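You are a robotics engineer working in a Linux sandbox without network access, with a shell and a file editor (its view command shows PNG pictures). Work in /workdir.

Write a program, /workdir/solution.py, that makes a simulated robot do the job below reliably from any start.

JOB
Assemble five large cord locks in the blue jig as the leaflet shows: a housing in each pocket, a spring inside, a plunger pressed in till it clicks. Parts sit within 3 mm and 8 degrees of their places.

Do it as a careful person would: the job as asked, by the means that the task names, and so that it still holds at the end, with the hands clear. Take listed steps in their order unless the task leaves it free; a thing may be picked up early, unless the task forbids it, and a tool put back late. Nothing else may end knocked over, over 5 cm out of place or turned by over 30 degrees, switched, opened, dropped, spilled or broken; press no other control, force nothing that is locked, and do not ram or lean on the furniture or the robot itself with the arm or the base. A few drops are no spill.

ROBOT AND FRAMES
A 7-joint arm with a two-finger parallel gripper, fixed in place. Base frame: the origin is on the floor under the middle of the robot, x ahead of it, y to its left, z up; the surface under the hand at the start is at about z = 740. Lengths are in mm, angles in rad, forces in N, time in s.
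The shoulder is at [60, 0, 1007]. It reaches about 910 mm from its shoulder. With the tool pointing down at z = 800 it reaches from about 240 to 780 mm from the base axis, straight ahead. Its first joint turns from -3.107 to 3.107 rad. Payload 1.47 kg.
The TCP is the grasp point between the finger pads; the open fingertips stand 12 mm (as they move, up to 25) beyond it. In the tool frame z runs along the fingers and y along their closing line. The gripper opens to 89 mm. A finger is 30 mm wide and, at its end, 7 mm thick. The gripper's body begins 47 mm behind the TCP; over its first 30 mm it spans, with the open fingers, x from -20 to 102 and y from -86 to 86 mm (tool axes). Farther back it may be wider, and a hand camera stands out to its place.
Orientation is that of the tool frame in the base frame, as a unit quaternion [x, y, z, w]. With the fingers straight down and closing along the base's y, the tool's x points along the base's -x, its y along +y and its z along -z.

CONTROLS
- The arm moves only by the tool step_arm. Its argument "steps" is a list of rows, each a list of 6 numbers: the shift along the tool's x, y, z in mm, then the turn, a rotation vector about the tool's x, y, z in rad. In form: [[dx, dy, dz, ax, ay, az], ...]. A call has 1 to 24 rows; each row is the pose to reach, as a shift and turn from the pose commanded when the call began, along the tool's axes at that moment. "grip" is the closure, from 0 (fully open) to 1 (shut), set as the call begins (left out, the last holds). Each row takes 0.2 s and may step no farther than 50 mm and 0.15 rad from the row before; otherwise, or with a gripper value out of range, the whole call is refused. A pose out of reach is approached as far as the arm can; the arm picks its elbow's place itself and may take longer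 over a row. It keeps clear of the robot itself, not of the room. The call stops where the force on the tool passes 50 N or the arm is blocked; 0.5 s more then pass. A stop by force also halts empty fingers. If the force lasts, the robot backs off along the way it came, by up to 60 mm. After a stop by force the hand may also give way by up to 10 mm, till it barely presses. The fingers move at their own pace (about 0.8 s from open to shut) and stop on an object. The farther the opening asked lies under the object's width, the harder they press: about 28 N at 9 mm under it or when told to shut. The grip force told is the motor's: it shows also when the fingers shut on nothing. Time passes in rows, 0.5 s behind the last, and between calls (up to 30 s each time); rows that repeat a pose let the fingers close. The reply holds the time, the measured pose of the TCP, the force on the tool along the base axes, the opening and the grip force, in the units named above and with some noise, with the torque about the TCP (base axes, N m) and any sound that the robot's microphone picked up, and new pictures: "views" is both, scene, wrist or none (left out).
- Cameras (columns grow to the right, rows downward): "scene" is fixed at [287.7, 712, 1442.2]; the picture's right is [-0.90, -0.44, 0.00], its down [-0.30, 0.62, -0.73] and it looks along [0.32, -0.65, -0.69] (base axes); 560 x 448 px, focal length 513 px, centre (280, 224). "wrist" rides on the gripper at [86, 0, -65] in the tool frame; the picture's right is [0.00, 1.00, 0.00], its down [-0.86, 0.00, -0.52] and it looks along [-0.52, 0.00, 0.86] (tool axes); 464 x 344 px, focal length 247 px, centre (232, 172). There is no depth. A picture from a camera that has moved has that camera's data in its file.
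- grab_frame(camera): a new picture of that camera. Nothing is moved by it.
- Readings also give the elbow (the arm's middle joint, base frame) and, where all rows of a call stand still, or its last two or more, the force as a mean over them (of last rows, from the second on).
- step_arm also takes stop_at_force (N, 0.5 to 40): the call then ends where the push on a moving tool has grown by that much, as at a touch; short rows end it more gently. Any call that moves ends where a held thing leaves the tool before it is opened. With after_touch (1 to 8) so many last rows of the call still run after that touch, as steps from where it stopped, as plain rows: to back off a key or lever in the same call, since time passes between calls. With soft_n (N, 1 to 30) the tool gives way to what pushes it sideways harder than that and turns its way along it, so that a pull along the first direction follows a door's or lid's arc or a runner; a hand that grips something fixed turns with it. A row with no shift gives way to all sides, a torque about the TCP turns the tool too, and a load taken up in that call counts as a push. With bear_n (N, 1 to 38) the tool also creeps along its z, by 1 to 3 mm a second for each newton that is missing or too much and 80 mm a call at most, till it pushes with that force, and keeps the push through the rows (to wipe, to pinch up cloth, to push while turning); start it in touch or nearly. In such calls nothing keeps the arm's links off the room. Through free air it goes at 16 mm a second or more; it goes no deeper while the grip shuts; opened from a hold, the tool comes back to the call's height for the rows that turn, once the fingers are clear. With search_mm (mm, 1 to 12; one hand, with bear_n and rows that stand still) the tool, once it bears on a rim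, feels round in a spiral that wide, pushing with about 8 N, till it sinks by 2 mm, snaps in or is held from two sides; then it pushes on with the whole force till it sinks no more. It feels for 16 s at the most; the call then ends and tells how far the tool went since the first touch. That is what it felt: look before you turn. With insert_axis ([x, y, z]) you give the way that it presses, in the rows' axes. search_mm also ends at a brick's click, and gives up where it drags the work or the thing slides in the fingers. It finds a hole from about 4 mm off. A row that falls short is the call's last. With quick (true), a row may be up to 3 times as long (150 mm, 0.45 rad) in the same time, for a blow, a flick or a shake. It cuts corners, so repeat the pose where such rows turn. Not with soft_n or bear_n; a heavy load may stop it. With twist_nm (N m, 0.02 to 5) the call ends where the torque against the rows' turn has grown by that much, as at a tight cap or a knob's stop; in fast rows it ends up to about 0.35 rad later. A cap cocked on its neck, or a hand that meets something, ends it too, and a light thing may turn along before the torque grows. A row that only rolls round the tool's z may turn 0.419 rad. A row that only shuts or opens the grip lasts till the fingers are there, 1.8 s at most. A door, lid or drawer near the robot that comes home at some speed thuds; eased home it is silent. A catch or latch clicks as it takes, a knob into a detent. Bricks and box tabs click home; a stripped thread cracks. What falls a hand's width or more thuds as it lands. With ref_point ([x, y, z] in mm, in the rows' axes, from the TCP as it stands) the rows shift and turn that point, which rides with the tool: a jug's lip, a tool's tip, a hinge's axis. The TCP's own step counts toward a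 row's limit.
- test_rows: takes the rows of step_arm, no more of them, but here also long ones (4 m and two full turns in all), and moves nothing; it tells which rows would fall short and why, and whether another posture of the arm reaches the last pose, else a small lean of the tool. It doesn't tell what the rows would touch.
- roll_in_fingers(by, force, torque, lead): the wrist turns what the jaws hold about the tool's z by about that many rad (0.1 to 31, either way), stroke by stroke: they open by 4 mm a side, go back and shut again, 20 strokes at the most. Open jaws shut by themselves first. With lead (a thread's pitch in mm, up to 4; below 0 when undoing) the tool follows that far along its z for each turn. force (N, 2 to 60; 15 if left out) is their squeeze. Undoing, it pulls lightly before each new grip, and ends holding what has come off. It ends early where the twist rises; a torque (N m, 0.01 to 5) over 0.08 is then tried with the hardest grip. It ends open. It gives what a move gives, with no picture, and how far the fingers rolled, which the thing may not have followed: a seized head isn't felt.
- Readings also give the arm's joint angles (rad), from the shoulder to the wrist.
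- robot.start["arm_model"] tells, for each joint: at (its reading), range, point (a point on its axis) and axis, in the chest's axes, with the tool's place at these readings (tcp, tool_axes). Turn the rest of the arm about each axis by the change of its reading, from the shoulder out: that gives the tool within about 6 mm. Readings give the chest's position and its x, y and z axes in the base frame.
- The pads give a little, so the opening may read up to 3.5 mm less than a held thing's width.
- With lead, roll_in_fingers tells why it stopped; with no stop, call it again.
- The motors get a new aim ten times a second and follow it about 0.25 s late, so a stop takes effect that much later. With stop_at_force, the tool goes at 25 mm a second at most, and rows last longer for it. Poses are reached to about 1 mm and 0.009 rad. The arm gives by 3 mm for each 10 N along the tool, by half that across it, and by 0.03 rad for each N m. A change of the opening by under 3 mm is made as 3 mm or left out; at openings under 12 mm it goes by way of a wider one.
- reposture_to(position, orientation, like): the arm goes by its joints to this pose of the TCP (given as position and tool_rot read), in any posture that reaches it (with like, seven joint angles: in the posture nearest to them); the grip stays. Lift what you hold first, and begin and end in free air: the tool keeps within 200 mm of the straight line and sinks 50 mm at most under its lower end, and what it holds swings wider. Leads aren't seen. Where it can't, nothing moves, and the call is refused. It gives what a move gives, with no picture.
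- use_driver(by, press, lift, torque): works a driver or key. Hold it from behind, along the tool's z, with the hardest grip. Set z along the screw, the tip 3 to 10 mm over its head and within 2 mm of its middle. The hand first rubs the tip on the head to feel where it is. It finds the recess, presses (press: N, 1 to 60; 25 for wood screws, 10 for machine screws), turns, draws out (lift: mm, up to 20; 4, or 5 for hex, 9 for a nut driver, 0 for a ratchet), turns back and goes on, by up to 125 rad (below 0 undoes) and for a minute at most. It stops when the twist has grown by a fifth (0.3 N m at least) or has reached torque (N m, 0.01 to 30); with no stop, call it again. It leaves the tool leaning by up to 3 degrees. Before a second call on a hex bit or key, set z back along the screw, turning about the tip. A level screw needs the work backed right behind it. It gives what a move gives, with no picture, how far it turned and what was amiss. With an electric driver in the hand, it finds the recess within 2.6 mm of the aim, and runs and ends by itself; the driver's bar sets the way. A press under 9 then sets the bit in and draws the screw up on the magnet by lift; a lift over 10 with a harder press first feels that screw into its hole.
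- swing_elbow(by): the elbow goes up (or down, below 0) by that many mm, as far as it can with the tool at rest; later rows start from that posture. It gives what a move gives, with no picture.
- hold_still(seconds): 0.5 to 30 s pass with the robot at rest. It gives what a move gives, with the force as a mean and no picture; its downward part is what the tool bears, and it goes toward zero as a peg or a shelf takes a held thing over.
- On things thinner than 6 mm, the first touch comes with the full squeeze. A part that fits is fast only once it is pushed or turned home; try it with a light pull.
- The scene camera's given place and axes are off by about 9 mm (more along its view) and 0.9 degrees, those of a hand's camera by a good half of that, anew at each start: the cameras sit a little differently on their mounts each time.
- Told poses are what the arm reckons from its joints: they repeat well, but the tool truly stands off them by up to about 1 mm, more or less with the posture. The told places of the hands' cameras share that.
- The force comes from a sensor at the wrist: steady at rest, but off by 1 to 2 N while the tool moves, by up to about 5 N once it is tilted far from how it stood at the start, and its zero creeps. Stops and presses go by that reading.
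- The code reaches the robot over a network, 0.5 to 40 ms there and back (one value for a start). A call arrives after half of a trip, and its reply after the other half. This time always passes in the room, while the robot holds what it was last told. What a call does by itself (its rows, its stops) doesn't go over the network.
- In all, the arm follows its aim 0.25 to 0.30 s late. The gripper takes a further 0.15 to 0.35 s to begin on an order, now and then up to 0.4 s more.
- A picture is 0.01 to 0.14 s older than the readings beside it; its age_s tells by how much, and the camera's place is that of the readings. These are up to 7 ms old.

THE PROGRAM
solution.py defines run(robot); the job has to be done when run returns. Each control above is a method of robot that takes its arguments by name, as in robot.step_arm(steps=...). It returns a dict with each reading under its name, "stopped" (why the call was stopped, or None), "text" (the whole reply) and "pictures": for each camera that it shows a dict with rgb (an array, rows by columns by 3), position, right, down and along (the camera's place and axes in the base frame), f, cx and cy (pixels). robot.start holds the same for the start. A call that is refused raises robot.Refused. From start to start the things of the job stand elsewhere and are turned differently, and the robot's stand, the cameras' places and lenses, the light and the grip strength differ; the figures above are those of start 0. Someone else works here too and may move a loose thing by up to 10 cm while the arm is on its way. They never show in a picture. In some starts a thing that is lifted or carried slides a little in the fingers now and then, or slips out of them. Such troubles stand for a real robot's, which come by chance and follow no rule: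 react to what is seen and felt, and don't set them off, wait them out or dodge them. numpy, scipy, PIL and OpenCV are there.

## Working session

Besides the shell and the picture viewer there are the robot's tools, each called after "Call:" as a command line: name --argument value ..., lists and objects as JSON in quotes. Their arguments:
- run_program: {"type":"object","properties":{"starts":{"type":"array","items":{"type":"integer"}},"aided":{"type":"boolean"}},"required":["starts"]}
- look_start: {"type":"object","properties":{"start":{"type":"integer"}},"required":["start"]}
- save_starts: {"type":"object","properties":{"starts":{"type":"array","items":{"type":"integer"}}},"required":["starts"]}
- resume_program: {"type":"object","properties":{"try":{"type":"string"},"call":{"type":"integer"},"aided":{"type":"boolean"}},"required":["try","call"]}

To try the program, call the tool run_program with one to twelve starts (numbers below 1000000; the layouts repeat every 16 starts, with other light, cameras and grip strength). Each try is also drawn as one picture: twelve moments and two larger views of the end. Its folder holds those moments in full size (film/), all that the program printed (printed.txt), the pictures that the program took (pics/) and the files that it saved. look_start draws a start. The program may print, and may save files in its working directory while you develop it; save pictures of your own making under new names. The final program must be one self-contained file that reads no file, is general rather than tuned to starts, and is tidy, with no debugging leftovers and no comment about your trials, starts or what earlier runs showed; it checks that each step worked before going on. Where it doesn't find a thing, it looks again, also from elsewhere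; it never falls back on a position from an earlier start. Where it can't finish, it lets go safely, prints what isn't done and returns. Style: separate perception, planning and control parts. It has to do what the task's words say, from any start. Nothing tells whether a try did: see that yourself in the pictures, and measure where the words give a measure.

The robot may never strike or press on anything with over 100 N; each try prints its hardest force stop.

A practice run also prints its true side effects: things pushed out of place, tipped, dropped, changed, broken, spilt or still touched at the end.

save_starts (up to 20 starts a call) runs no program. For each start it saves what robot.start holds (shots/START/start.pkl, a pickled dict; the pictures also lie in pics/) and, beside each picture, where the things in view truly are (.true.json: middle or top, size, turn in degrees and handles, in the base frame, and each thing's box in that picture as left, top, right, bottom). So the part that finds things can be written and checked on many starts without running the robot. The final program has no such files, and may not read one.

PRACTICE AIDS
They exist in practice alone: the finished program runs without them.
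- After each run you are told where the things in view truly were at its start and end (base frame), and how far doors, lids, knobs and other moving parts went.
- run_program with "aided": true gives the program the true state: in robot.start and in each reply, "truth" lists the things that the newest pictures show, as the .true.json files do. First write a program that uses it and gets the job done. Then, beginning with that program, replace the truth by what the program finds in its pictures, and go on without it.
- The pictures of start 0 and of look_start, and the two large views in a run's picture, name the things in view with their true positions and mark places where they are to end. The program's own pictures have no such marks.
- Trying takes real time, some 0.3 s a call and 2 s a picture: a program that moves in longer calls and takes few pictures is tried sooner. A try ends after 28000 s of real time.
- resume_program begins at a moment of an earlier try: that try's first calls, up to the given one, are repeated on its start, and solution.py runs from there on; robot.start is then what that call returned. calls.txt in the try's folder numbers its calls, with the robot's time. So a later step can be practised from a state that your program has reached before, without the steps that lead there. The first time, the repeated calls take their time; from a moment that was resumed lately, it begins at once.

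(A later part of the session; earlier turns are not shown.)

```bash
cd /workdir && cat src/40_arm.py src/45_pilot.py src/50_handling.py src/60_job.py
```

```text
# ======================================================================
# Control: the arm
# ======================================================================

class Trouble(Exception):
    """A step didn't work."""


class Blocked(Trouble):
    """A grasp didn't work, and isn't to be tried the same way again."""


class Missing(Trouble):
    """A part isn't where it was thought to be."""

    def __init__(self, place):
        super().__init__("it is gone from its place")
        self.place = place


class Arm:
    """Straight moves, touches and grips; it keeps count of the commanded pose,
    from which the robot measures its rows."""

    def __init__(self, robot):
        self.robot = robot
        self.reading = robot.start
        self.aim = self.pose
        self.held = None             # the width of what the fingers hold

    @property
    def pose(self):
        return tool_pose(self.reading)

    @property
    def joints(self):
        return np.array(self.reading["joint angles"])

    @property
    def opening(self):
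        return self.reading["opening"]

    @property
    def force(self):
        return np.array(self.reading["force"])

    @property
    def sounds(self):
        return str(self.reading.get("heard", ""))

    def check_hold(self):
        if self.held and self.opening < 4:
            self.held = None
            raise Trouble("it slipped out of the fingers")

    def rows(self, poses):
        steps = [self.aim.gap(pose) for pose in poses]
        return [[float(v) for v in np.r_[s[:3] @ self.aim.R, s[3:] @ self.aim.R]] for s in steps]

    def run_rows(self, poses, **options):
        """Go through the poses; True if nothing stopped the tool on the way."""
        for k in range(0, len(poses), 24):
            part = poses[k:k + 24]
            start = self.aim
            self.reading = self.robot.step_arm(steps=self.rows(part), **options)
            self.aim = part[-1]
            miss = self.pose.gap(self.aim)
            if self.reading["stopped"] or np.linalg.norm(miss[:3]) > 12 or np.linalg.norm(miss[3:]) > 0.08:
                self.aim = self.pose
                way = part[-1].p - start.p
                if "row's line" in self.reading["text"] and np.linalg.norm(way) > 1:
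                    way = unit(way)
                    self.aim = Pose(start.p + way * (way @ (self.pose.p - start.p)), start.R)
                log("stop", self.reading["stopped"], miss) if "touch" not in str(self.reading["stopped"]) else None
                self.check_hold()
                return False
            self.check_hold()
        return True

    def line(self, goal, mm=40.0, rad=0.13, rest=0, **options):
        return self.run_rows(between(self.aim, goal, mm, rad) + [goal] * rest, **options)

    def settle(self, tolerance=0.5):
        """Take out what the readings still show between the tool and its aim."""
        goal = self.aim
        for _ in range(4):
            miss = self.pose.gap(goal)
            if np.linalg.norm(miss[:2]) < tolerance and abs(miss[2]) < 1.5 * tolerance \
                    and np.linalg.norm(miss[3:]) < 0.008:
                break
            self.run_rows([goal.nudged(0.7 * miss)] * 2)
            self.aim = goal

    def feel(self, shift, force, mm=1.0):
        """Move by `shift` till the push has grown by `force`; True at a touch."""
        return not self.line(self.aim.shifted(shift), mm=mm, stop_at_force=force)

    def swing(self, goal, joints):
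        """Go by the joints; True if the tool got there."""
        quaternion = Rotation.from_matrix(goal.R).as_quat()
        try:
            self.reading = self.robot.reposture_to(
                position=goal.p.tolist(), orientation=quaternion.tolist(), like=joints.tolist())
        except self.robot.Refused:
            return False
        arrived = not self.reading["stopped"] and np.linalg.norm(self.pose.p - goal.p) < 8
        self.aim = goal if arrived else self.pose
        self.check_hold()
        return arrived

    def shove(self, shift, rows=2):
        """Shift the aim against something that holds the tool back."""
        poses = [self.aim.shifted(shift * (k + 1) / rows) for k in range(rows)]
        self.reading = self.robot.step_arm(steps=self.rows(poses))
        self.aim = self.pose if self.reading["stopped"] else poses[-1]

    def open_to(self, width):
        self.held = None
        self.reading = self.robot.step_arm(steps=[[0] * 6], grip=float(np.clip(1 - width / FULL_OPENING, 0, 1)))

    def grip(self):
        """Shut the fingers; returns the width that they stop at."""
        self.open_to(0)
        self.held = self.opening if self.opening > 4 else None
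        return self.opening

    def mean_force(self):
        self.reading = self.robot.hold_still(seconds=0.5)
        self.check_hold()
        return np.array(self.reading.get("mean force", self.force))


def between(start, goal, mm, rad):
    """Evenly spaced poses on the straight way from start (left out) to goal."""
    step = start.gap(goal)
    count = max(1, math.ceil(np.linalg.norm(step[:3]) / mm), math.ceil(np.linalg.norm(step[3:]) / rad))
    return [start.nudged(step * k / count) for k in range(1, count + 1)]
# ======================================================================
# Control: going places and taking pictures
# ======================================================================

class Pilot:
    """Takes the hand to poses and viewpoints, over what is known of the bench."""

    def __init__(self, robot):
        self.robot, self.arm = robot, Arm(robot)
        self.kinematics = Kinematics(robot.start)
        self.router = Router(self.kinematics)
        self.camera = Camera(robot.start)

    def travel(self, goal, relief, cargo=None, then=None):
        """Go to the goal, in a posture that can go on to `then`; True if it got
        there. `cargo` has the points of a held thing in the tool frame."""
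        arm = self.arm
        load = hand_points(arm.opening, 6)
        load = load if cargo is None else np.vstack([load, cargo])
        for _ in range(3):
            legs = next(self.router.routes(arm.joints, arm.aim, goal, relief, load, then), None)
            if legs is None:
                return False
            if all(self.fly(pose, joints) for pose, joints in legs) and np.linalg.norm(arm.pose.p - goal.p) < 3:
                return True
        return False

    def fly(self, pose, joints):
        if joints is not None:
            return self.arm.swing(pose, joints)
        return np.abs(self.arm.aim.gap(pose) * Kinematics.LEVER).max() < 0.05 or self.arm.line(pose)

    def picture(self):
        self.arm.run_rows([self.arm.aim], views="wrist")
        return View(self.arm.reading, self.camera)

    def look(self, target, eye, relief, yaw=None):
        """A view of the target from about `eye`, or None."""
        pose = self.router.viewpoint(target, eye, relief, self.camera.mount, hand_points(self.arm.opening, 8), yaw)
        return self.picture() if pose is not None and self.travel(pose, relief) else None
# ======================================================================
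# Control: picking, placing and pressing
# ======================================================================

TOUCH = 3.5                          # the force that counts as a touch
PROBES = [(0, 0), (0, 1.4), (0, -1.4), (2, 0), (-2, 0), (0, 2.8), (0, -2.8)]    # tries around a seat, in the jig's axes


class Handler:
    """The steps of handling one part. Each raises Trouble if it doesn't work."""

    def __init__(self, pilot, bench):
        self.pilot, self.arm, self.bench = pilot, pilot.arm, bench

    def go(self, goal, cargo=None, then=None):
        if not self.pilot.travel(goal, self.bench.airspace(), cargo, then):
            raise Trouble("no way there")

    def above(self, pose, points, height):
        """The pose raised till these points of the tool frame are that high over all that is near."""
        lack = height - self.bench.relief().headroom(pose(points), 10)
        return pose.shifted(UP * max(lack, 0.0))

    def hover(self, move):
        """Go over the part with the fingers set for it; returns the view from there."""
        self.arm.open_to(move.opening)
        self.go(self.above(move.pick, finger_points(move.opening), 14), then=move.pick)
        return self.pilot.picture()

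    def pick(self, move):
        arm, goal = self.arm, move.pick
        top = Pose([*goal.p[:2], arm.aim.p[2]], goal.R)
        arm.line(top)
        arm.settle()
        if arm.feel(goal.p - top.p, TOUCH, mm=2.0):
            short = arm.pose.p[2] - goal.p[2]
            log("pick touch", short)
            if short > 2.5:
                arm.line(top)
                raise Blocked("the fingers met something on the way down")
            arm.line(goal.shifted(UP * (short + 0.7)))
        arm.settle()
        taken_at = arm.pose
        width = arm.grip()
        log("grip", width, "miss", goal.gap(taken_at))
        fits = -4 < width - move.grip.width < 1.5 if move.grip.square else width > 5
        if not fits:
            arm.open_to(move.opening)
            arm.line(top)
            raise Blocked(f"the fingers closed to {width:.1f} mm")
        self.bench.loose.remove(move.source)
        move.hold = move.part.pose.inverse() * taken_at
        arm.line(top, mm=15.0)

    def carry(self, move):
        """Bring the held part over its target."""
        cargo = move.hold.inverse()(move.part.kind.vertices)
        load = np.vstack([cargo, finger_points(move.opening)])
        over = self.above(move.place, load, 10)
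        if move.target.exact:
            self.go(over.shifted(-30 * self.bench.jig.R[:, 1]), cargo, then=move.place)
            view = self.pilot.picture()
            keep("hand", self.arm.reading, move)
            self.arm.line(over)
        else:
            self.go(over, cargo, then=move.place)

    def lower(self, move):
        """Let the part down till it touches; in a seat, try around it till it goes in."""
        arm, goal = self.arm, move.place
        entry = -self.bench.relief().headroom((goal * move.hold.inverse())(move.part.kind.vertices), 3)
        height, nudge = max(entry, 0) + 4, np.zeros(3)
        for probe in PROBES[1:] if move.target.exact else PROBES[:1]:
            arm.line(goal.shifted(nudge + UP * height), mm=10.0)
            arm.settle()
            free = arm.mean_force()
            touched = arm.feel(-UP * (height + 3), TOUCH + 1)
            short, push = arm.pose.p[2] - goal.p[2], arm.mean_force() - free
            log("lower", touched, "short", short, "push", push, "at", self.bench.jig.R.T @ (arm.pose.p - goal.p))
            if short < 2.5 or not move.target.exact:
                return
            aside = np.linalg.norm(push[:2])
            nudge = nudge + 0.9 * np.r_[push[:2], 0] / aside if aside > max(0.8, 0.35 * push[2]) \
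                else self.bench.jig.R @ (*probe, 0)
        arm.line(goal.shifted(UP * (height + 6)), mm=10.0)
        raise Trouble("it doesn't go in")

    def let_go(self, move):
        """Open a little and rise straight up."""
        arm = self.arm
        arm.open_to(arm.held + 2 * RELEASE_GAP + 1)
        arm.line(arm.aim.shifted(UP * 12), mm=6.0)
        arm.line(arm.aim.shifted(UP * 25))

    def put_back(self, move):
        cargo = move.hold.inverse()(move.part.kind.vertices)
        self.go(self.above(move.pick, np.vstack([cargo, finger_points(move.opening)]), 10), cargo, then=move.pick)
        self.arm.feel(move.pick.p - self.arm.aim.p, TOUCH, mm=1.5)
        self.let_go(move)

    def press(self, pocket):
        """Push the plunger down with the shut fingertips; True if it clicked."""
        arm, jig = self.arm, self.bench.jig
        top = Pose(jig([POCKET_XS[pocket], 0, PLUNGER_TOP + finger_reach(0)]), hand_axes(heading(jig.R[:, 1])))
        arm.open_to(0)
        self.go(top.shifted(UP * 14), then=top)
        arm.settle()
        free = arm.mean_force()
        touched = arm.feel(-UP * 19, TOUCH)
        log("press touch", touched, arm.pose.p - top.p)
        clicked = False
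        if touched and arm.pose.p[2] < top.p[2] + 8:
            start = arm.pose
            for _ in range(16):
                push, drift = arm.force - free, arm.pose.p - start.p
                if clicked or push[2] > 34 or drift[2] < -6:
                    break
                aside = np.clip(0.2 * push - 0.8 * drift, -1.5, 1.5) * (1, 1, 0)
                arm.shove(aside - UP * (3.5 if push[2] < 15 else 1.8))
                clicked = "snap" in arm.sounds or "click" in arm.sounds
                log("   push", arm.force - free, arm.pose.p - start.p, arm.sounds)
            arm.shove(start.p - arm.aim.p, rows=3)
        arm.line(top.shifted(UP * 25), mm=12.0)
        return clicked
# ======================================================================
# The job
# ======================================================================

JIG_LOOKS = [((0, -40, 220), 0), ((-60, 50, 170), 0), ((-70, -30, 180), 0.8), ((20, -40, 190), 1.6),
             ((60, 50, 170), 0), ((70, -30, 180), -0.8), ((-20, -40, 190), -1.6)]    # eye in the jig's frame, turn


class Job:
    def __init__(self, robot):
        self.robot, self.pilot = robot, Pilot(robot)
        self.arm, self.kinematics = self.pilot.arm, self.pilot.kinematics
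        self.bench = self.handler = None
        self.clicked, self.barred = set(), []
        self.surveys_left = 4

    # ---- looking ----

    def find_jig(self):
        """The jig's rough frame from the scene camera, or else from looks around."""
        shoulder = self.kinematics.shoulder
        jig = spot_jig(View(self.robot.start), shoulder)
        for bearing in (0.0, -0.8, 0.8, -1.5, 1.5):
            if jig is not None:
                break
            pose = Pose(shoulder + rot_z(bearing) @ (330, 0, 130), hand_axes(bearing, 0.9))
            joints = self.kinematics.posture(pose)
            if joints is not None and self.arm.swing(pose, joints):
                jig = spot_jig(View(self.robot.grab_frame(camera="scene")), shoulder) \
                    or spot_jig(self.pilot.picture(), shoulder)
        if jig is None:
            raise Trouble("the jig wasn't found")
        return jig

    def measure_jig(self, jig):
        """The jig's exact frame and the views that gave it; calibrates the hand camera."""
        for _ in range(3):
            relief, away = blind_relief(jig), heading(jig.R[:, 1])
            views = [self.pilot.look(jig([0, 0, JIG_SIZE[2]]), jig(eye), relief, away - turn) for eye, turn in JIG_LOOKS]
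            views = list(filter(None, views))
            if len(views) > 3:
                jig, agreement = calibrate(views, jig, self.pilot.camera)
                log("jig", jig.p, agreement, self.pilot.camera.mount.p)
                if agreement > 0.7:
                    return jig, views
        raise Trouble("the jig couldn't be measured")

    def sweep(self, jig, relief, shift=(0, 0, 0)):
        """Views of the whole bench, row by row."""
        places = [np.add((x, y, 0), shift) for row, y in enumerate((120, -5, -130))
                  for x in (225, 75, -75, -225)[::1 - 2 * (row % 2)]]
        views = [self.pilot.look(jig(place - (0, 20, 0)), jig(place + (0, 0, 250)), relief) for place in places]
        return list(filter(None, views))

    def search_bench(self):
        """Look over the whole bench again, from other places than before."""
        self.surveys_left -= 1
        shift = rot_z(2.1 * self.surveys_left) @ (35, 0, 0)
        self.bench.take_stock(self.sweep(self.bench.jig, self.bench.airspace(), shift), 350)
        self.barred = []

    def look_at(self, place, offset):
        """A view of the place from that offset: outward, to the left and up."""
        eye = place + rot_z(self.kinematics.outward(place)) @ offset
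        return self.pilot.look(place, eye, self.bench.airspace())

    def search_near(self, place, radius=125):
        """Find anew all parts around a place."""
        place = np.r_[place[:2], self.bench.jig.p[2]]
        views = list(filter(None, [self.look_at(place, offset) for offset in ((-35, -65, 230), (50, 0, 230), (-35, 65, 230))]))
        if views:
            self.bench.forget(place, radius)
            found = self.bench.notice(views, place, radius + 10)
            log("near", [(p.kind.name, p.pose.p, p.score) for p in found])

    def inspect(self, part):
        """Close views of a loose part, with its pose brought up to date from them."""
        place, views = part.pose.p, []
        for side in (35, -55):
            views += filter(None, [self.look_at(place, (25, side, 155))])
            if views and self.bench.confirm(part, views) is None:
                raise Missing(place)
            if views and part.score > SURE[part.kind]:
                break
        if views:
            self.bench.notice(views, place, 70, SURE)
        return views

    def is_seated(self, kind, pocket):
        """Look straight down at a seat, and note whether the part is in it."""
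        seat = self.bench.seat(kind, pocket)
        view = self.look_at(seat.p, (0, 0, 150))
        keep("seat", self.arm.reading, (kind.name, pocket))
        if view is not None and self.bench.shows_seated(view, kind, pocket):
            self.bench.seated[kind, pocket] = Part(kind, seat, 1.0)
        return (kind, pocket) in self.bench.seated

    # ---- handling ----

    def shift_part(self, part, pocket=None):
        """Move a part to its seat at that pocket, or to a better place on the table.
        False if there is no way to take it."""
        bench, handler = self.bench, self.handler
        views = self.inspect(part)
        planner = GraspPlanner(self.kinematics, bench.relief(without=part), self.barred)
        move = plan_move(planner, part, None if pocket is None else bench.seat(part.kind, pocket))
        log(part.kind.name, pocket, part.pose.p, part.score, describe(move, self.kinematics))
        if move is None:
            return False
        move.source, relabel = part, part.pose.inverse() * move.part.pose
        try:
            views.append(handler.hover(move))
            keep("hover", self.arm.reading, move)
            if bench.confirm(part, views, turned=False) is None:
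                raise Missing(move.part.pose.p)
            log("refit", move.part.pose.gap(part.pose * relabel), part.score)
            move.part = Part(part.kind, part.pose * relabel)
            handler.pick(move)
        except Blocked:
            self.barred.append(move.pick)
            raise
        try:
            handler.carry(move)
            handler.lower(move)
        except Trouble:
            if self.arm.held:
                handler.put_back(move)
            raise
        handler.let_go(move)
        if not move.target.exact:
            bench.loose.append(Part(part.kind, move.target.pose, part.score))
        elif not self.is_seated(part.kind, pocket):
            raise Trouble(f"no {part.kind.name} shows in pocket {pocket + 1}")
        return True

    def try_parts(self, parts, pocket=None):
        """Move the first of these parts that can be taken, and look around after
        any trouble. False if there was nothing to try."""
        for part in sorted(parts, key=lambda p: (p.score < SURE[p.kind], p.distance(self.arm.pose.p))):
            try:
                if part not in self.bench.loose or not self.shift_part(part, pocket):
                    continue
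            except Trouble as trouble:
                print(f"{part.kind.name}: {trouble}; looking again")
                self.arm.open_to(30)
                self.search_near(trouble.place if isinstance(trouble, Missing) else self.arm.pose.p)
            return True
        return False

    def fill(self, kind, pocket):
        """Get a part of this kind into its seat."""
        bench = self.bench
        for _ in range(14):
            if (kind, pocket) in bench.seated:
                return
            own = [part for part in bench.loose if part.kind is kind]
            near = [part for part in bench.loose if any(0 < part.distance(other.pose.p) < 60 for other in own)]
            if not (self.try_parts([part for part in bench.loose if bench.on_jig(part) and part.kind is not kind])
                    or self.try_parts(own, pocket) or self.try_parts(near)):
                if not self.surveys_left:
                    return
                self.search_bench()

    def assemble(self):
        jig, views = self.measure_jig(self.find_jig())
        self.arm.open_to(30)
        self.bench = Bench(jig, views + self.sweep(jig, blind_relief(jig)))
        log("stock", [(p.kind.name[0], round(p.score, 2)) for p in self.bench.loose])
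        self.handler = Handler(self.pilot, self.bench)
        for before, kind in zip((None,) + KINDS, KINDS):
            for pocket in POCKETS:
                if before is None or (before, pocket) in self.bench.seated:
                    self.fill(kind, pocket)
                if kind is PLUNGER and (kind, pocket) in self.bench.seated:
                    if any(self.handler.press(pocket) for _ in range(2)):
                        self.clicked.add(pocket)

    def withdraw(self):
        """Let go of whatever is still held, gently, and take the hand clear."""
        arm = self.arm
        if arm.held:
            arm.feel(UP * (TABLE_Z - arm.aim.p[2]), TOUCH, mm=2.0)
            arm.open_to(arm.held + 2 * RELEASE_GAP)
        arm.line(arm.aim.shifted(UP * max(0.0, TABLE_Z + 200 - arm.aim.p[2])))

    def report(self):
        seated = self.bench.seated if self.bench else {}
        for pocket in POCKETS:
            lacking = [f"no {kind.name}" for kind in KINDS if (kind, pocket) not in seated]
            if pocket not in self.clicked:
                print(f"Not done: pocket {pocket + 1} has {', '.join(lacking) or 'a plunger that did not click'}.")
        print(f"{len(self.clicked)} of {len(POCKETS)} cord locks are assembled.")


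def run(robot):
    job = Job(robot)
    try:
        job.assemble()
    except (Trouble, robot.Refused) as trouble:
        print(f"Stopped: {trouble}.")
    job.withdraw()
    job.report()
```

```bash
cd /workdir && wc runs/013_start0/log.txt && head -150 runs/013_start0/log.txt | cut -c1-220
```

```text
  787 12523 84992 runs/013_start0/log.txt
    27 jig [639.83,180.08,740.54] 0.96 [87.23,1.2,-65.42]
    58 stock ((h 1.06) (h 1.06) (p 1.03) (h 1.03) (p 1.02) (h 1.01) (p 1.00) (h 0.99) (p 0.98) (p 0.92) (s 0.60) (s 0.49) (s 0.47) (s 0.45) (s 0.36))
    92 housing 0 [483.92,294.73,758.46] 0.80 SEAT sq17.9 gap5.0 t-0 y-79 -> t0 y65 tip[-0.0,-0.0,-1.0] drop0.0 cost0.08
    98    truth hover [0.08,0.27,-0.46] tilt 0 yaw 137.00
    98 refit [0.0,0.0,0.0,0.0,-0.0,0.0] 0.86
   104 grip 17.90 miss [0.24,0.04,0.37,0.0,0.0,0.0]
   113    truth hand [0.26,-1.17,0.13] tilt 0 yaw -91.00
   124 stop stopped in row 20: the force on the tool changed by as much as was asked; the commanded pose now lies on the row's line, as far along as the tool got [0.14,-0.09,-2.93,0.0,-0.0,0.0]
   125 lower True short -0.07 push [0.15,-0.17,0.33] at [-0.09,-0.14,-0.07]
   132    housing fit [-0.15,-0.35,-0.02,0.0,0.0,-0.0] 0.51 [0.47,0.92,0.82,0.0]
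   134 housing 1 [587.4,308.94,758.44] 0.72 SEAT sq17.9 gap5.0 t-0 y70 -> t-0 y69 tip[-0.0,-0.0,-1.0] drop0.0 cost0.07
   139    truth hover [0.6,0.06,-0.44] tilt 0 yaw 100.00
   139 refit [0.0,0.0,0.0,0.0,0.0,-0.0] 0.89
   145 grip 17.90 miss [0.11,0.23,0.29,0.0,-0.0,0.0]
   150    truth hand [0.03,-0.14,-0.34] tilt 0 yaw 90.00
   158 stop stopped in row 20: the force on the tool changed by as much as was asked; the commanded pose now lies on the row's line, as far along as the tool got [-0.07,-0.08,-3.0,0.0,-0.0,-0.0]
   158 lower True short -0.00 push [-0.19,-0.09,0.58] at [-0.18,0.27,-0.0]
   165    housing fit [0.47,0.36,-0.02,0.0,-0.0,0.0] 0.45 [0.38,0.93,0.82,0.0]
   165 housing: no housing shows in pocket 2; looking again
   174 near ((plunger [552.57,212.46,744.87] 0.99) (plunger [529.68,148.2,744.9] 0.98) (housing [640.07,226.34,764.47] 0.77))
   179 housing 1 [639.9,226.11,764.46] 0.75 SEAT sq17.9 gap5.0 t-0 y69 -> t0 y69 tip[0.0,-0.0,-1.0] drop0.0 cost0.10
   184    truth hover [0.1,-0.11,-0.46] tilt 0 yaw 90.00
   184 refit [0.0,0.0,0.0,0.0,-0.0,0.0] 0.81
   195 grip 17.90 miss [-0.17,-0.05,0.23,0.0,0.0,-0.0]
   200    truth hand [0.29,0.31,-1.13] tilt 1 yaw 89.00
   207 stop stopped in row 20: the force on the tool changed by as much as was asked; the commanded pose now lies on the row's line, as far along as the tool got [-0.09,-0.14,-3.39,-0.0,0.0,0.0]
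   208 lower True short 0.39 push [0.02,0.0,0.6] at [-0.14,0.09,0.39]
   214    housing fit [-0.23,0.65,-0.01,0.0,0.0,-0.0] 0.48 [0.41,0.97,0.83,0.0]
   214 housing: no housing shows in pocket 2; looking again
   222 near ((plunger [552.7,212.34,744.84] 0.99) (plunger [529.78,148.15,744.86] 0.96) (housing [639.81,226.48,764.43] 0.71))
   230 housing 1 [639.42,226.41,764.4] 0.72 SEAT sq17.9 gap5.0 t0 y69 -> t0 y69 tip[0.0,-0.0,-1.0] drop0.0 cost0.10
   236    truth hover [0.58,-0.41,-0.4] tilt 0 yaw 90.00
   236 refit [0.0,0.0,0.0,-0.0,-0.0,0.0] 0.81
   244 grip 17.90 miss [-0.03,-0.04,0.25,0.0,-0.0,-0.0]
   248    truth hand [0.71,-0.34,-0.88] tilt 0 yaw 89.00
   256 stop stopped in row 20: the force on the tool changed by as much as was asked; the commanded pose now lies on the row's line, as far along as the tool got [0.05,-0.15,-3.14,0.0,-0.0,0.0]
   257 lower True short 0.14 push [0.09,-0.09,0.4] at [-0.15,-0.05,0.14]
   264    housing fit [0.05,0.4,-0.02,0.0,0.0,-0.01] 0.51 [0.45,0.95,0.82,0.0]
   266 housing 2 [491.83,70.63,758.56] 0.83 SEAT sq17.9 gap5.0 t0 y42 -> t-0 y73 tip[-0.0,-0.0,-1.0] drop0.0 cost0.05
   270    truth hover [0.17,0.37,-0.56] tilt 0 yaw 52.00
   270 refit [0.0,0.0,0.0,-0.0,0.0,-0.0] 0.92
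   282 grip 17.90 miss [0.3,-0.24,0.27,0.0,-0.0,-0.0]
   287    truth hand [0.4,-0.48,-0.26] tilt 0 yaw 90.00
   294 stop stopped in row 20: the force on the tool changed by as much as was asked; the commanded pose now lies on the row's line, as far along as the tool got [-0.08,-0.02,-3.12,0.0,-0.0,-0.0]
   296 lower True short 0.12 push [0.15,0.03,0.34] at [-0.02,0.08,0.12]
   304    housing fit [0.67,0.13,-0.02,0.0,-0.0,0.0] 0.48 [0.4,0.97,0.82,0.0]
   304 housing: no housing shows in pocket 3; looking again
   313 near ((plunger [529.52,148.05,744.86] 0.98) (plunger [689.26,128.51,744.82] 0.95) (plunger [552.41,212.39,744.87] 0.92) (housing [640.32,180.13,764.47] 0.84) (spring [551.08,52.39,749.54] 0.36))
   320 housing 2 [639.98,180.01,764.46] 0.76 SEAT sq17.9 gap5.0 t-0 y73 -> t0 y73 tip[0.0,0.0,-1.0] drop0.0 cost0.12
   326    truth hover [0.02,-0.01,-0.46] tilt 0 yaw 90.00
   326 refit [0.0,0.0,0.0,-0.0,-0.0,-0.0] 0.80
   332 grip 17.90 miss [0.27,0.21,0.52,0.0,-0.0,0.0]
   337    truth hand [0.27,-0.6,-1.14] tilt 0 yaw 90.00
   345 stop stopped in row 20: the force on the tool changed by as much as was asked; the commanded pose now lies on the row's line, as far along as the tool got [-0.19,0.41,-3.0,-0.0,-0.0,0.0]
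   346 lower True short 0.00 push [-0.15,-0.07,0.62] at [0.31,0.29,0.0]
   354    housing fit [0.63,0.24,-0.02,0.0,-0.0,0.0] 0.48 [0.41,0.97,0.83,0.0]
   354 housing: no housing shows in pocket 3; looking again
   361 near ((plunger [529.48,147.84,744.88] 0.96) (plunger [689.22,128.27,744.92] 0.95) (plunger [552.41,212.21,744.88] 0.89) (housing [640.28,180.01,764.53] 0.74) (spring [550.76,51.95,749.54] 0.43))
   368 housing 2 [640.25,180.15,764.53] 0.74 SEAT sq17.9 gap5.0 t-0 y73 -> t0 y73 tip[0.0,0.0,-1.0] drop0.0 cost0.12
   374    truth hover [-0.25,-0.15,-0.53] tilt 0 yaw 90.00
   374 refit [0.0,0.0,0.0,-0.0,0.0,-0.0] 0.85
   382 grip 17.90 miss [-0.15,0.41,0.64,-0.01,0.0,0.0]
   386    truth hand [-0.53,-0.12,-0.38] tilt 0 yaw 90.00
   394 stop stopped in row 20: the force on the tool changed by as much as was asked; the commanded pose now lies on the row's line, as far along as the tool got [-0.42,0.2,-3.04,0.0,-0.0,0.0]
   395 lower True short 0.04 push [-0.39,-0.15,0.48] at [0.1,0.52,0.04]
   402    housing fit [-0.09,0.66,-0.01,0.0,0.0,-0.0] 0.45 [0.38,0.93,0.82,0.0]
   402 housing: no housing shows in pocket 3; looking again
   410 near ((plunger [529.46,148.08,744.9] 0.98) (plunger [689.14,128.4,744.9] 0.94) (plunger [552.37,212.41,744.92] 0.91) (housing [639.66,180.67,764.55] 0.67) (spring [551.0,52.17,749.55] 0.31))
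   417 housing 2 [469.82,-9.2,758.56] 0.91 SEAT sq17.9 gap5.0 t-0 y-45 -> t0 y73 tip[-0.0,-0.0,-1.0] drop0.0 cost0.06
   422    truth hover [0.18,-0.8,-0.56] tilt 0 yaw 133.00
   422 refit [0.0,0.0,0.0,-0.0,0.0,0.0] 0.94
   434 grip 17.90 miss [-0.27,0.19,0.03,-0.0,0.0,-0.0]
   442    truth hand [0.49,0.09,-0.77] tilt 0 yaw -90.00
   451 stop stopped in row 9: the force on the tool changed by as much as was asked; the commanded pose now lies on the row's line, as far along as the tool got [-1.29,-0.05,-19.28,0.0,-0.0,0.0]
   452 lower True short 35.83 push [0.14,0.16,0.6] at [0.65,0.09,35.73]
   456 stop stopped in row 9: the force on the tool changed by as much as was asked; the commanded pose now lies on the row's line, as far along as the tool got [-0.99,0.15,-19.28,0.0,-0.0,0.0]
   457 lower True short 35.83 push [0.04,0.01,0.91] at [-0.45,1.2,35.73]
   461 stop stopped in row 9: the force on the tool changed by as much as was asked; the commanded pose now lies on the row's line, as far along as the tool got [-0.69,-0.95,-19.18,0.0,-0.0,0.0]
   462 lower True short 35.73 push [-0.18,-0.17,0.78] at [-0.95,-0.7,35.83]
   468 stop stopped in row 9: the force on the tool changed by as much as was asked; the commanded pose now lies on the row's line, as far along as the tool got [-0.89,0.45,-19.38,0.0,-0.0,-0.01]
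   468 lower True short 35.93 push [0.17,-0.03,0.66] at [3.05,-0.01,35.83]
   474 stop stopped in row 9: the force on the tool changed by as much as was asked; the commanded pose now lies on the row's line, as far along as the tool got [-0.7,0.25,-19.08,-0.0,0.0,0.0]
   475 lower True short 35.63 push [0.17,-0.03,0.92] at [-1.85,0.7,35.63]
   483 stop stopped in row 10: the force on the tool changed by as much as was asked; the commanded pose now lies on the row's line, as far along as the tool got [-0.79,0.05,-19.18,0.0,-0.0,-0.0]
   484 lower True short 35.73 push [0.19,0.37,1.01] at [0.15,3.69,35.73]
   496 housing: it doesn't go in; looking again
   504 near ((housing [470.38,-10.43,758.57] 1.01) (plunger [543.95,-52.41,744.9] 0.92) (spring [550.15,51.83,749.54] 0.50))
   510 housing 2 [470.57,-10.32,758.59] 0.95 SEAT sq17.9 gap5.0 t0 y-45 -> t0 y73 tip[-0.0,0.0,-1.0] drop0.0 cost0.06
   515    truth hover [0.43,0.32,-0.59] tilt 0 yaw 133.00
   515 refit [0.0,0.0,0.0,0.0,-0.0,-0.0] 0.98
   525 grip 17.90 miss [-0.01,0.11,0.61,-0.0,0.0,0.0]
   533    truth hand [0.31,-0.58,-0.65] tilt 0 yaw -90.00
   542 stop stopped in row 9: the force on the tool changed by as much as was asked; the commanded pose now lies on the row's line, as far along as the tool got [-1.04,0.18,-19.45,0.01,-0.0,0.0]
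   543 lower True short 36.01 push [0.16,0.03,0.62] at [0.58,0.33,36.11]
   548 stop stopped in row 10: the force on the tool changed by as much as was asked; the commanded pose now lies on the row's line, as far along as the tool got [-0.44,0.08,-19.25,0.0,0.0,-0.01]
   549 lower True short 35.81 push [0.16,0.12,0.69] at [0.18,1.03,35.91]
   556 stop stopped in row 9: the force on the tool changed by as much as was asked; the commanded pose now lies on the row's line, as far along as the tool got [-0.34,0.18,-19.25,0.0,0.0,-0.01]
   557 lower True short 35.81 push [-0.1,0.0,0.73] at [0.08,-0.97,35.81]
   561 stop stopped in row 9: the force on the tool changed by as much as was asked; the commanded pose now lies on the row's line, as far along as the tool got [-0.13,0.08,-19.35,0.0,0.0,-0.01]
   562 lower True short 35.91 push [-0.04,-0.05,0.86] at [2.08,0.13,36.01]
   569 stop stopped in row 9: the force on the tool changed by as much as was asked; the commanded pose now lies on the row's line, as far along as the tool got [0.16,-0.32,-19.35,0.0,0.0,-0.01]
   570 lower True short 35.91 push [-0.14,-0.11,0.83] at [-2.32,-0.16,35.91]
   578 stop stopped in row 9: the force on the tool changed by as much as was asked; the commanded pose now lies on the row's line, as far along as the tool got [-0.44,-0.12,-19.25,0.0,0.0,0.0]
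   578 lower True short 35.81 push [0.07,-0.06,0.84] at [0.28,2.53,36.01]
   590 housing: it doesn't go in; looking again
   599 near ((housing [470.7,-11.28,758.54] 0.99) (plunger [544.07,-52.43,744.82] 0.88) (spring [550.24,51.79,749.53] 0.56))
   602 housing 2 [470.77,-10.82,758.55] 0.94 SEAT sq17.9 gap5.0 t0 y-44 -> t0 y73 tip[-0.0,0.0,-1.0] drop0.0 cost0.05
   607    truth hover [0.23,-0.18,-0.55] tilt 0 yaw 134.00
   607 refit [0.0,0.0,0.0,-0.0,-0.0,0.0] 0.93
   621 grip 17.90 miss [0.49,0.2,0.87,-0.0,0.0,0.0]
   629    truth hand [-0.78,-0.22,-0.56] tilt 1 yaw -90.00
   636 stop stopped in row 9: the force on the tool changed by as much as was asked; the commanded pose now lies on the row's line, as far along as the tool got [-0.26,-0.33,-19.27,-0.0,-0.0,-0.0]
   637 lower True short 35.82 push [-0.12,-0.13,0.54] at [-0.33,0.06,35.82]
   641 stop stopped in row 9: the force on the tool changed by as much as was asked; the commanded pose now lies on the row's line, as far along as the tool got [-0.26,-0.03,-18.97,-0.0,-0.0,-0.0]
   642 lower True short 35.52 push [0.05,0.02,0.92] at [0.57,0.76,35.52]
   649 stop stopped in row 9: the force on the tool changed by as much as was asked; the commanded pose now lies on the row's line, as far along as the tool got [-0.76,-0.34,-19.37,-0.0,-0.0,0.01]
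   650 lower True short 35.92 push [0.02,-0.03,0.54] at [-0.33,-0.74,35.92]
   654 stop stopped in row 9: the force on the tool changed by as much as was asked; the commanded pose now lies on the row's line, as far along as the tool got [-0.46,-0.73,-19.17,-0.0,-0.0,0.01]
   655 lower True short 35.72 push [-0.02,-0.01,0.62] at [1.77,-0.34,35.82]
   659 stop stopped in row 9: the force on the tool changed by as much as was asked; the commanded pose now lies on the row's line, as far along as the tool got [-0.56,0.07,-19.17,-0.0,-0.0,0.01]
   660 lower True short 35.72 push [-0.09,-0.02,0.84] at [-2.03,0.56,35.72]
   665 stop stopped in row 9: the force on the tool changed by as much as was asked; the commanded pose now lies on the row's line, as far along as the tool got [-0.26,0.07,-18.97,-0.0,-0.0,0.01]
   666 lower True short 35.52 push [-0.16,-0.15,1.14] at [-0.03,3.06,35.62]
   674 stop stopped in row 7: the force on the tool changed by as much as was asked; the commanded pose now lies on the row's line, as far along as the tool got [0.9,-0.8,0.0,0.0,0.0,0.0]
   677 housing: it doesn't go in; looking again
   686 near ((housing [470.02,-10.54,758.51] 1.01) (plunger [544.0,-52.53,744.85] 0.90) (spring [550.31,51.98,749.53] 0.51))
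   690 housing 2 [470.17,-10.15,758.52] 0.92 SEAT sq17.9 gap5.0 t0 y-44 -> t0 y73 tip[-0.0,0.0,-1.0] drop0.0 cost0.05
   695    truth hover [-0.17,0.15,-0.52] tilt 0 yaw 134.00
   695 refit [0.0,0.0,0.0,-0.0,-0.0,-0.0] 0.93
   706 grip 17.90 miss [-0.01,0.5,-0.7,0.0,-0.0,0.01]
   714    truth hand [-0.82,-0.01,-0.6] tilt 0 yaw -89.00
   719 stop stopped in row 10: the force on the tool changed by as much as was asked; the commanded pose now lies on the row's line, as far along as the tool got [0.2,-0.4,-19.3,-0.0,-0.0,-0.0]
   720 lower True short 35.86 push [-0.19,0.03,0.7] at [-0.4,-0.1,35.86]
   724 stop stopped in row 9: the force on the tool changed by as much as was asked; the commanded pose now lies on the row's line, as far along as the tool got [-0.5,-0.29,-19.2,-0.0,-0.0,-0.0]
   725 lower True short 35.76 push [0.17,-0.14,0.58] at [0.11,1.0,35.76]
   730 stop stopped in row 9: the force on the tool changed by as much as was asked; the commanded pose now lies on the row's line, as far along as the tool got [-0.4,0.1,-19.1,-0.0,-0.0,-0.0]
   732 lower True short 35.66 push [-0.09,0.13,0.65] at [0.1,-1.0,35.66]
   736 stop stopped in row 9: the force on the tool changed by as much as was asked; the commanded pose now lies on the row's line, as far along as the tool got [-0.5,-0.3,-19.1,-0.0,-0.0,-0.0]
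   737 lower True short 35.66 push [-0.1,0.18,0.86] at [1.71,0.5,35.66]
   745 stop stopped in row 9: the force on the tool changed by as much as was asked; the commanded pose now lies on the row's line, as far along as the tool got [-0.4,0.1,-19.1,0.01,0.0,-0.0]
   746 lower True short 35.66 push [-0.04,-0.05,0.88] at [-1.9,0.4,35.66]
   752 stop stopped in row 9: the force on the tool changed by as much as was asked; the commanded pose now lies on the row's line, as far along as the tool got [-0.5,-0.29,-19.0,-0.0,-0.0,-0.0]
   753 lower True short 35.56 push [-0.1,0.15,1.07] at [-0.29,3.3,35.56]
   765 housing: it doesn't go in; looking again
   775 near ((housing [470.95,-10.55,758.56] 1.01) (plunger [544.1,-52.28,744.86] 0.90) (spring [550.38,52.23,749.54] 0.53))
   779 housing 2 [471.07,-10.41,758.58] 0.94 SEAT sq17.9 gap5.0 t0 y-44 -> t0 y73 tip[-0.0,0.0,-1.0] drop0.0 cost0.05
   784    truth hover [-0.07,-0.59,-0.58] tilt 0 yaw 134.00
   784 refit [0.0,0.0,0.0,-0.0,-0.0,0.0] 0.96
   798 grip 17.90 miss [0.33,1.15,-0.23,-0.0,-0.0,0.0]
   806    truth hand [-1.32,0.63,-1.67] tilt 0 yaw -90.00
```

```bash
cd /workdir && grep -n " spring [0-9]" runs/013_start0/log.txt | head -2; L=$(grep -n " spring [0-9]" runs/013_start0/log.txt | head -1 | cut -d: -f1); tail -n +$L runs/013_start0/log.txt | grep -v " stop stopped" | cut -c1-200
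```

```text
700:  3230 spring 0 [550.9,52.14,749.53] 0.55 SEAT sq8.8 gap5.0 t-0 y9 -> t0 y65 tip[0.0,0.0,1.0] drop24.0 cost0.13
707:  3263 spring 1 [637.9,375.17,749.5] 0.59 SEAT sq8.8 gap5.0 t0 y12 -> t-0 y69 tip[-0.0,-0.0,1.0] drop23.9 cost0.14
  3230 spring 0 [550.9,52.14,749.53] 0.55 SEAT sq8.8 gap5.0 t-0 y9 -> t0 y65 tip[0.0,0.0,1.0] drop24.0 cost0.13
  3235    truth hover [0.1,-0.14,-0.53] tilt 0 yaw -86.00
  3235 refit [-0.01,-0.03,-0.0,-0.0,0.0,-0.09] 0.61
  3240 grip 8.70 miss [0.4,-0.02,0.32,-0.0,-0.0,-0.0]
  3246    truth hand [-0.1,0.01,-0.93] tilt 0 yaw -6.00
  3254 lower False short -1.08 push [-0.4,0.44,3.41] at [-0.65,0.58,-1.08]
  3261    spring brightness 1.18
  3263 spring 1 [637.9,375.17,749.5] 0.59 SEAT sq8.8 gap5.0 t0 y12 -> t-0 y69 tip[-0.0,-0.0,1.0] drop23.9 cost0.14
  3267    truth hover [0.1,-0.17,-0.5] tilt 0 yaw 58.00
  3267 refit [-0.02,-0.08,-0.01,-0.0,0.0,0.22] 0.66
  3276 grip 8.70 miss [0.29,-0.29,0.63,0.0,-0.0,0.0]
  3283    truth hand [0.03,-0.22,0.01] tilt 0 yaw 91.00
  3292 lower False short -1.18 push [-0.21,-0.58,2.41] at [0.49,0.61,-1.18]
  3299    spring brightness 1.08
  3302 spring: it is gone from its place; looking again
  3309 near ((housing [702.46,27.69,758.51] 1.03) (plunger [689.12,127.95,744.81] 0.91) (spring [711.42,-18.69,749.53] 0.40) (spring [640.92,45.7,744.92] 0.29))
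  3314 spring 4 [753.84,101.94,749.54] 0.54 SEAT sq8.8 gap5.0 t10 y-23 -> t10 y81 tip[0.0,-6.0,3.0] drop24.4 cost0.32
  3320    truth hover [0.16,0.06,-0.54] tilt 0 yaw 151.00
  3320 refit [0.03,0.01,-0.01,-0.0,0.0,0.23] 0.65
  3328 grip 8.40 miss [-0.15,0.09,0.13,0.0,0.01,0.0]
  3336    truth hand [-0.05,-0.57,-0.32] tilt 1 yaw -115.00
  3344 lower False short -1.24 push [-0.66,-0.46,3.54] at [-0.21,0.55,-1.24]
  3351    spring brightness 1.09
  3353 plunger 0 [529.85,148.34,744.91] 0.82 STAGE sq13.7 gap5.0 t0 y-19 -> t-0 y90 tip[-0.0,-2.0,2.0] drop0.0 cost1.35
  3361    truth hover [0.15,-0.34,0.09] tilt 90 yaw -91.00
  3361 refit [0.0,0.0,0.0,0.0,0.0,-0.0] 0.80
  3374 grip 13.70 miss [0.15,-0.44,0.08,-0.0,-0.0,-0.0]
  3386 lower True short -0.08 push [0.16,-0.02,-0.03] at [0.34,0.42,-0.08]
  3394 plunger 0 [490.63,119.59,744.9] 0.89 SEAT sq13.7 gap5.0 t-40 y-88 -> t50 y-26 tip[-0.0,7.0,1.0] drop3.2 cost1.24
  3402    truth hover [0.37,-0.59,0.1] tilt 90 yaw 16.00
  3402 refit [0.0,0.0,0.0,-0.0,0.0,-0.0] 0.95
  3411 grip 13.70 miss [0.15,0.16,0.0,-0.01,-0.0,-0.0]
  3422    truth hand [0.27,-0.05,0.19] tilt 1 yaw 91.00
  3433 lower True short 0.06 push [-0.12,-0.14,0.33] at [-0.06,-0.03,0.06]
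  3439    plunger head [0.38,0.54,0.63]
  3447 press touch True [0.17,0.42,0.76]
  3448    push [-0.95,-0.02,5.36] [0.5,0.3,-0.3] 
  3449    push [-1.35,-0.42,8.96] [0.6,0.7,-0.5] 
  3450    push [-2.35,-0.12,12.66] [0.7,0.4,-0.7] 
  3451    push [-2.15,-0.52,16.06] [0.5,0.7,-0.8] 
  3452    push [-1.85,0.08,18.66] [0.5,0.2,-1.0] 
  3453    push [-1.55,-0.12,20.96] [0.4,0.2,-1.0] 
  3454    push [-1.75,-0.12,21.16] [-0.2,0.0,-1.9] snap
  3459 plunger 1 [552.68,212.35,744.93] 0.91 SEAT sq13.7 gap5.0 t-35 y91 -> t55 y-22 tip[0.0,-6.0,1.0] drop4.1 cost1.14
  3468    truth hover [0.32,-0.35,0.07] tilt 90 yaw -154.00
  3468 refit [0.0,0.0,0.0,0.0,0.0,0.0] 0.98
  3472 grip 13.70 miss [-0.02,-0.01,-0.09,0.0,0.0,0.0]
  3481    truth hand [0.05,0.32,-0.33] tilt 0 yaw 90.00
  3490 lower True short 1.03 push [-0.27,-0.22,0.16] at [-0.23,-0.21,1.23]
  3496    plunger head [0.38,0.54,0.61]
  3506 press touch True [0.72,0.52,0.86]
  3506    push [-0.65,-0.12,4.07] [0.0,0.1,-0.3] 
  3508    push [-2.65,-0.82,9.67] [0.5,0.3,-0.5] 
  3508    push [-2.15,-0.52,13.17] [0.2,0.3,-0.7] 
  3509    push [-3.95,-1.12,17.37] [0.5,0.4,-0.8] 
  3510    push [-3.05,0.08,19.27] [0.1,0.2,-1.0] 
  3511    push [-3.45,-0.82,21.87] [0.0,0.5,-1.2] 
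  3512    push [-3.35,-0.32,21.97] [-0.3,-0.2,-1.9] snap
  3517 plunger 4 [689.7,128.44,744.83] 0.74 STAGE sq13.7 gap2.5 t-0 y64 -> t0 y-90 tip[0.0,-1.0,2.0] drop0.0 cost2.62
  3526    truth hover [0.3,-0.44,0.17] tilt 90 yaw 165.00
  3526 refit [0.0,0.0,0.0,-0.0,0.0,0.0] 0.82
  3533 grip 13.70 miss [-0.28,-0.14,0.15,0.0,-0.0,-0.0]
  3546 lower True short 0.01 push [0.06,-0.09,0.26] at [0.23,0.53,0.01]
  3554 plunger 4 [489.43,119.47,744.9] 0.88 SEAT sq13.7 gap5.0 t55 y93 -> t-35 y171 tip[-0.0,9.0,1.0] drop0.5 cost2.05
  3567    truth hover [0.57,-0.47,0.1] tilt 90 yaw 15.00
  3567 refit [0.0,0.0,0.0,0.0,-0.0,0.0] 0.77
  3572 grip 13.70 miss [-0.04,0.09,-0.45,-0.0,-0.0,0.0]
  3580    truth hand [0.67,-0.45,0.5] tilt 0 yaw 90.00
  3590 lower True short 0.85 push [-0.49,0.14,1.02] at [0.34,0.16,0.85]
  3599    plunger head [0.32,0.49,0.55]
  3607 press touch True [0.66,0.32,0.76]
  3608    push [-0.91,-0.3,5.58] [0.4,-0.2,-0.3] 
  3609    push [-1.31,-0.4,9.58] [0.4,0.0,-0.5] 
  3610    push [-2.81,-0.7,14.18] [0.7,0.3,-0.6] 
  3611    push [-3.01,-0.3,17.78] [0.7,0.2,-0.7] 
  3612    push [-3.21,-0.2,20.08] [0.5,0.1,-0.8] 
  3613    push [-3.31,0.0,22.38] [0.4,-0.3,-1.9] snap
  3617 Not done: pocket 3 has no housing, no spring, no plunger.
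  3617 Not done: pocket 4 has no housing, no spring, no plunger.
  3617 3 of 5 cord locks are assembled.
```

```bash
cd /workdir && cat devlib2.py mont.py; ls runs/013_start0 | head; head -30 runs/013_start0/calls.txt
```

```text
from lib import *
import pickle,time,glob
np.set_printoptions(suppress=True,linewidth=200,precision=2)
def old_reading(l):
    return dict(position=l['p'],tool_rot=Rotation.from_matrix(l['R']).as_quat(),opening=l['opening'],pictures={'wrist':l['pic']},truth=l.get('truth'),tag=l['tag'])
def load(n):
    f=sorted(glob.glob(f'/workdir/runs/01[0-2]_start{n}/data.pkl'))[-1]
    return pickle.load(open(f,'rb'))
def setup(n):
    D=load(n); s=D['start']; cam=Camera(s); k=Kinematics(s)
    V={t:[View(l,cam) for l in D['log'] if l['tag']==t] for t in ('jig','finger','survey','close')}
    for t in V:
        for v,l in zip(V[t],[l for l in D['log'] if l['tag']==t]): v.log=l
    jig,a=calibrate(V['jig'],spot_jig(View(s),k.shoulder),cam)
    return D,V,cam,k,jig
TKINDS={'large housing':HOUSING,'large spring':SPRING,'large plunger':PLUNGER}
def true_part(t,dz=0.6):
    k=TKINDS[t['name']]; y=math.radians(t['yaw']); tilt=t.get('tilt',0)
    if tilt>60: R=rot_z(y)@ON_FACE
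    else: R=rot_z(y)
    return Part(k,Pose(np.array(t['centre'])+(0,0,dz),R))
def cached(n):
    import os
    D=load(n); s=D['start']; cam=Camera(s); k=Kinematics(s)
    V={t:[] for t in ('jig','finger','survey','close')}
    for l in D['log']:
        v=View(l,cam); v.log=l; V[l['tag']].append(v)
    f=f'/workdir/v/cal{n}.pkl'
    if not os.path.exists(f):
        jig,a=calibrate(V['jig'],spot_jig(View(s),k.shoulder),cam); pickle.dump((jig.p,jig.R,cam.mount.p,cam.mount.R),open(f,'wb'))
    a=pickle.load(open(f,'rb')); cam.mount=Pose(*a[2:])
    for v in V['jig']: v.__dict__.pop('unmasked',None)
    return D,V,cam,k,Pose(*a[:2])
def others(D):
    o={}
    for l in [D['start']]+D['log']:
        for t in l.get('truth') or []:
            if not t['name'].startswith('large '): o[(t['name'],tuple(t['centre']))]=t
    return list(o.values())
def crop(im,uv,h=20,sc=4):
    im=cv2.copyMakeBorder(im,h,h,h,h,cv2.BORDER_CONSTANT); x,y=np.round(uv).astype(int)
    x=np.clip(x,0,im.shape[1]-2*h); y=np.clip(y,0,im.shape[0]-2*h)
    return cv2.resize(im[y:y+2*h,x:x+2*h],None,fx=sc,fy=sc,interpolation=cv2.INTER_CUBIC)
def u8(a,s=255): 
    a=np.clip(a*s,0,255).astype(np.uint8); return a[:,:,::-1].copy() if a.ndim==3 else cv2.cvtColor(a,cv2.COLOR_GRAY2BGR)
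import sys,cv2,numpy as np
def mont(ims,cols,sc=1,out='v/a.png'):
    ims=[cv2.resize(i,None,fx=sc,fy=sc,interpolation=cv2.INTER_CUBIC) if sc!=1 else i for i in ims]
    h=max(i.shape[0] for i in ims); w=max(i.shape[1] for i in ims)
    ims=[cv2.copyMakeBorder(i,0,h-i.shape[0],0,w-i.shape[1],cv2.BORDER_CONSTANT) for i in ims]
    while len(ims)%cols: ims.append(np.zeros_like(ims[0]))
    cv2.imwrite(out,np.vstack([np.hstack(ims[r:r+cols]) for r in range(0,len(ims),cols)]))
def gam(i,g=0.6): return (255*(i/255.)**g).astype(np.uint8)
if __name__=='__main__':
    mont([cv2.imread(f) for f in sys.argv[3:]],int(sys.argv[1]),float(sys.argv[2]))
calls.txt
film
film.png
kept.pkl
log.txt
pics
printed.txt
solution.py
1 3.6 s reposture_to
2 4.4 s step_arm
3 5.8 s step_arm
4 6.6 s step_arm
5 9.2 s step_arm
6 10.0 s step_arm
7 12.4 s step_arm
8 13.2 s step_arm
9 16.6 s step_arm
10 17.4 s step_arm
11 18.6 s step_arm
12 21.8 s reposture_to
13 22.6 s step_arm
14 23.4 s step_arm
15 25.8 s step_arm
16 26.6 s step_arm
17 28.7 s step_arm
18 32.2 s step_arm
19 33.0 s step_arm
20 34.4 s step_arm
21 35.2 s step_arm
22 36.7 s step_arm
23 37.5 s step_arm
24 38.9 s step_arm
25 39.7 s step_arm
26 41.4 s step_arm
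27 42.1 s step_arm
28 43.6 s step_arm
29 44.4 s step_arm
30 45.9 s step_arm
```

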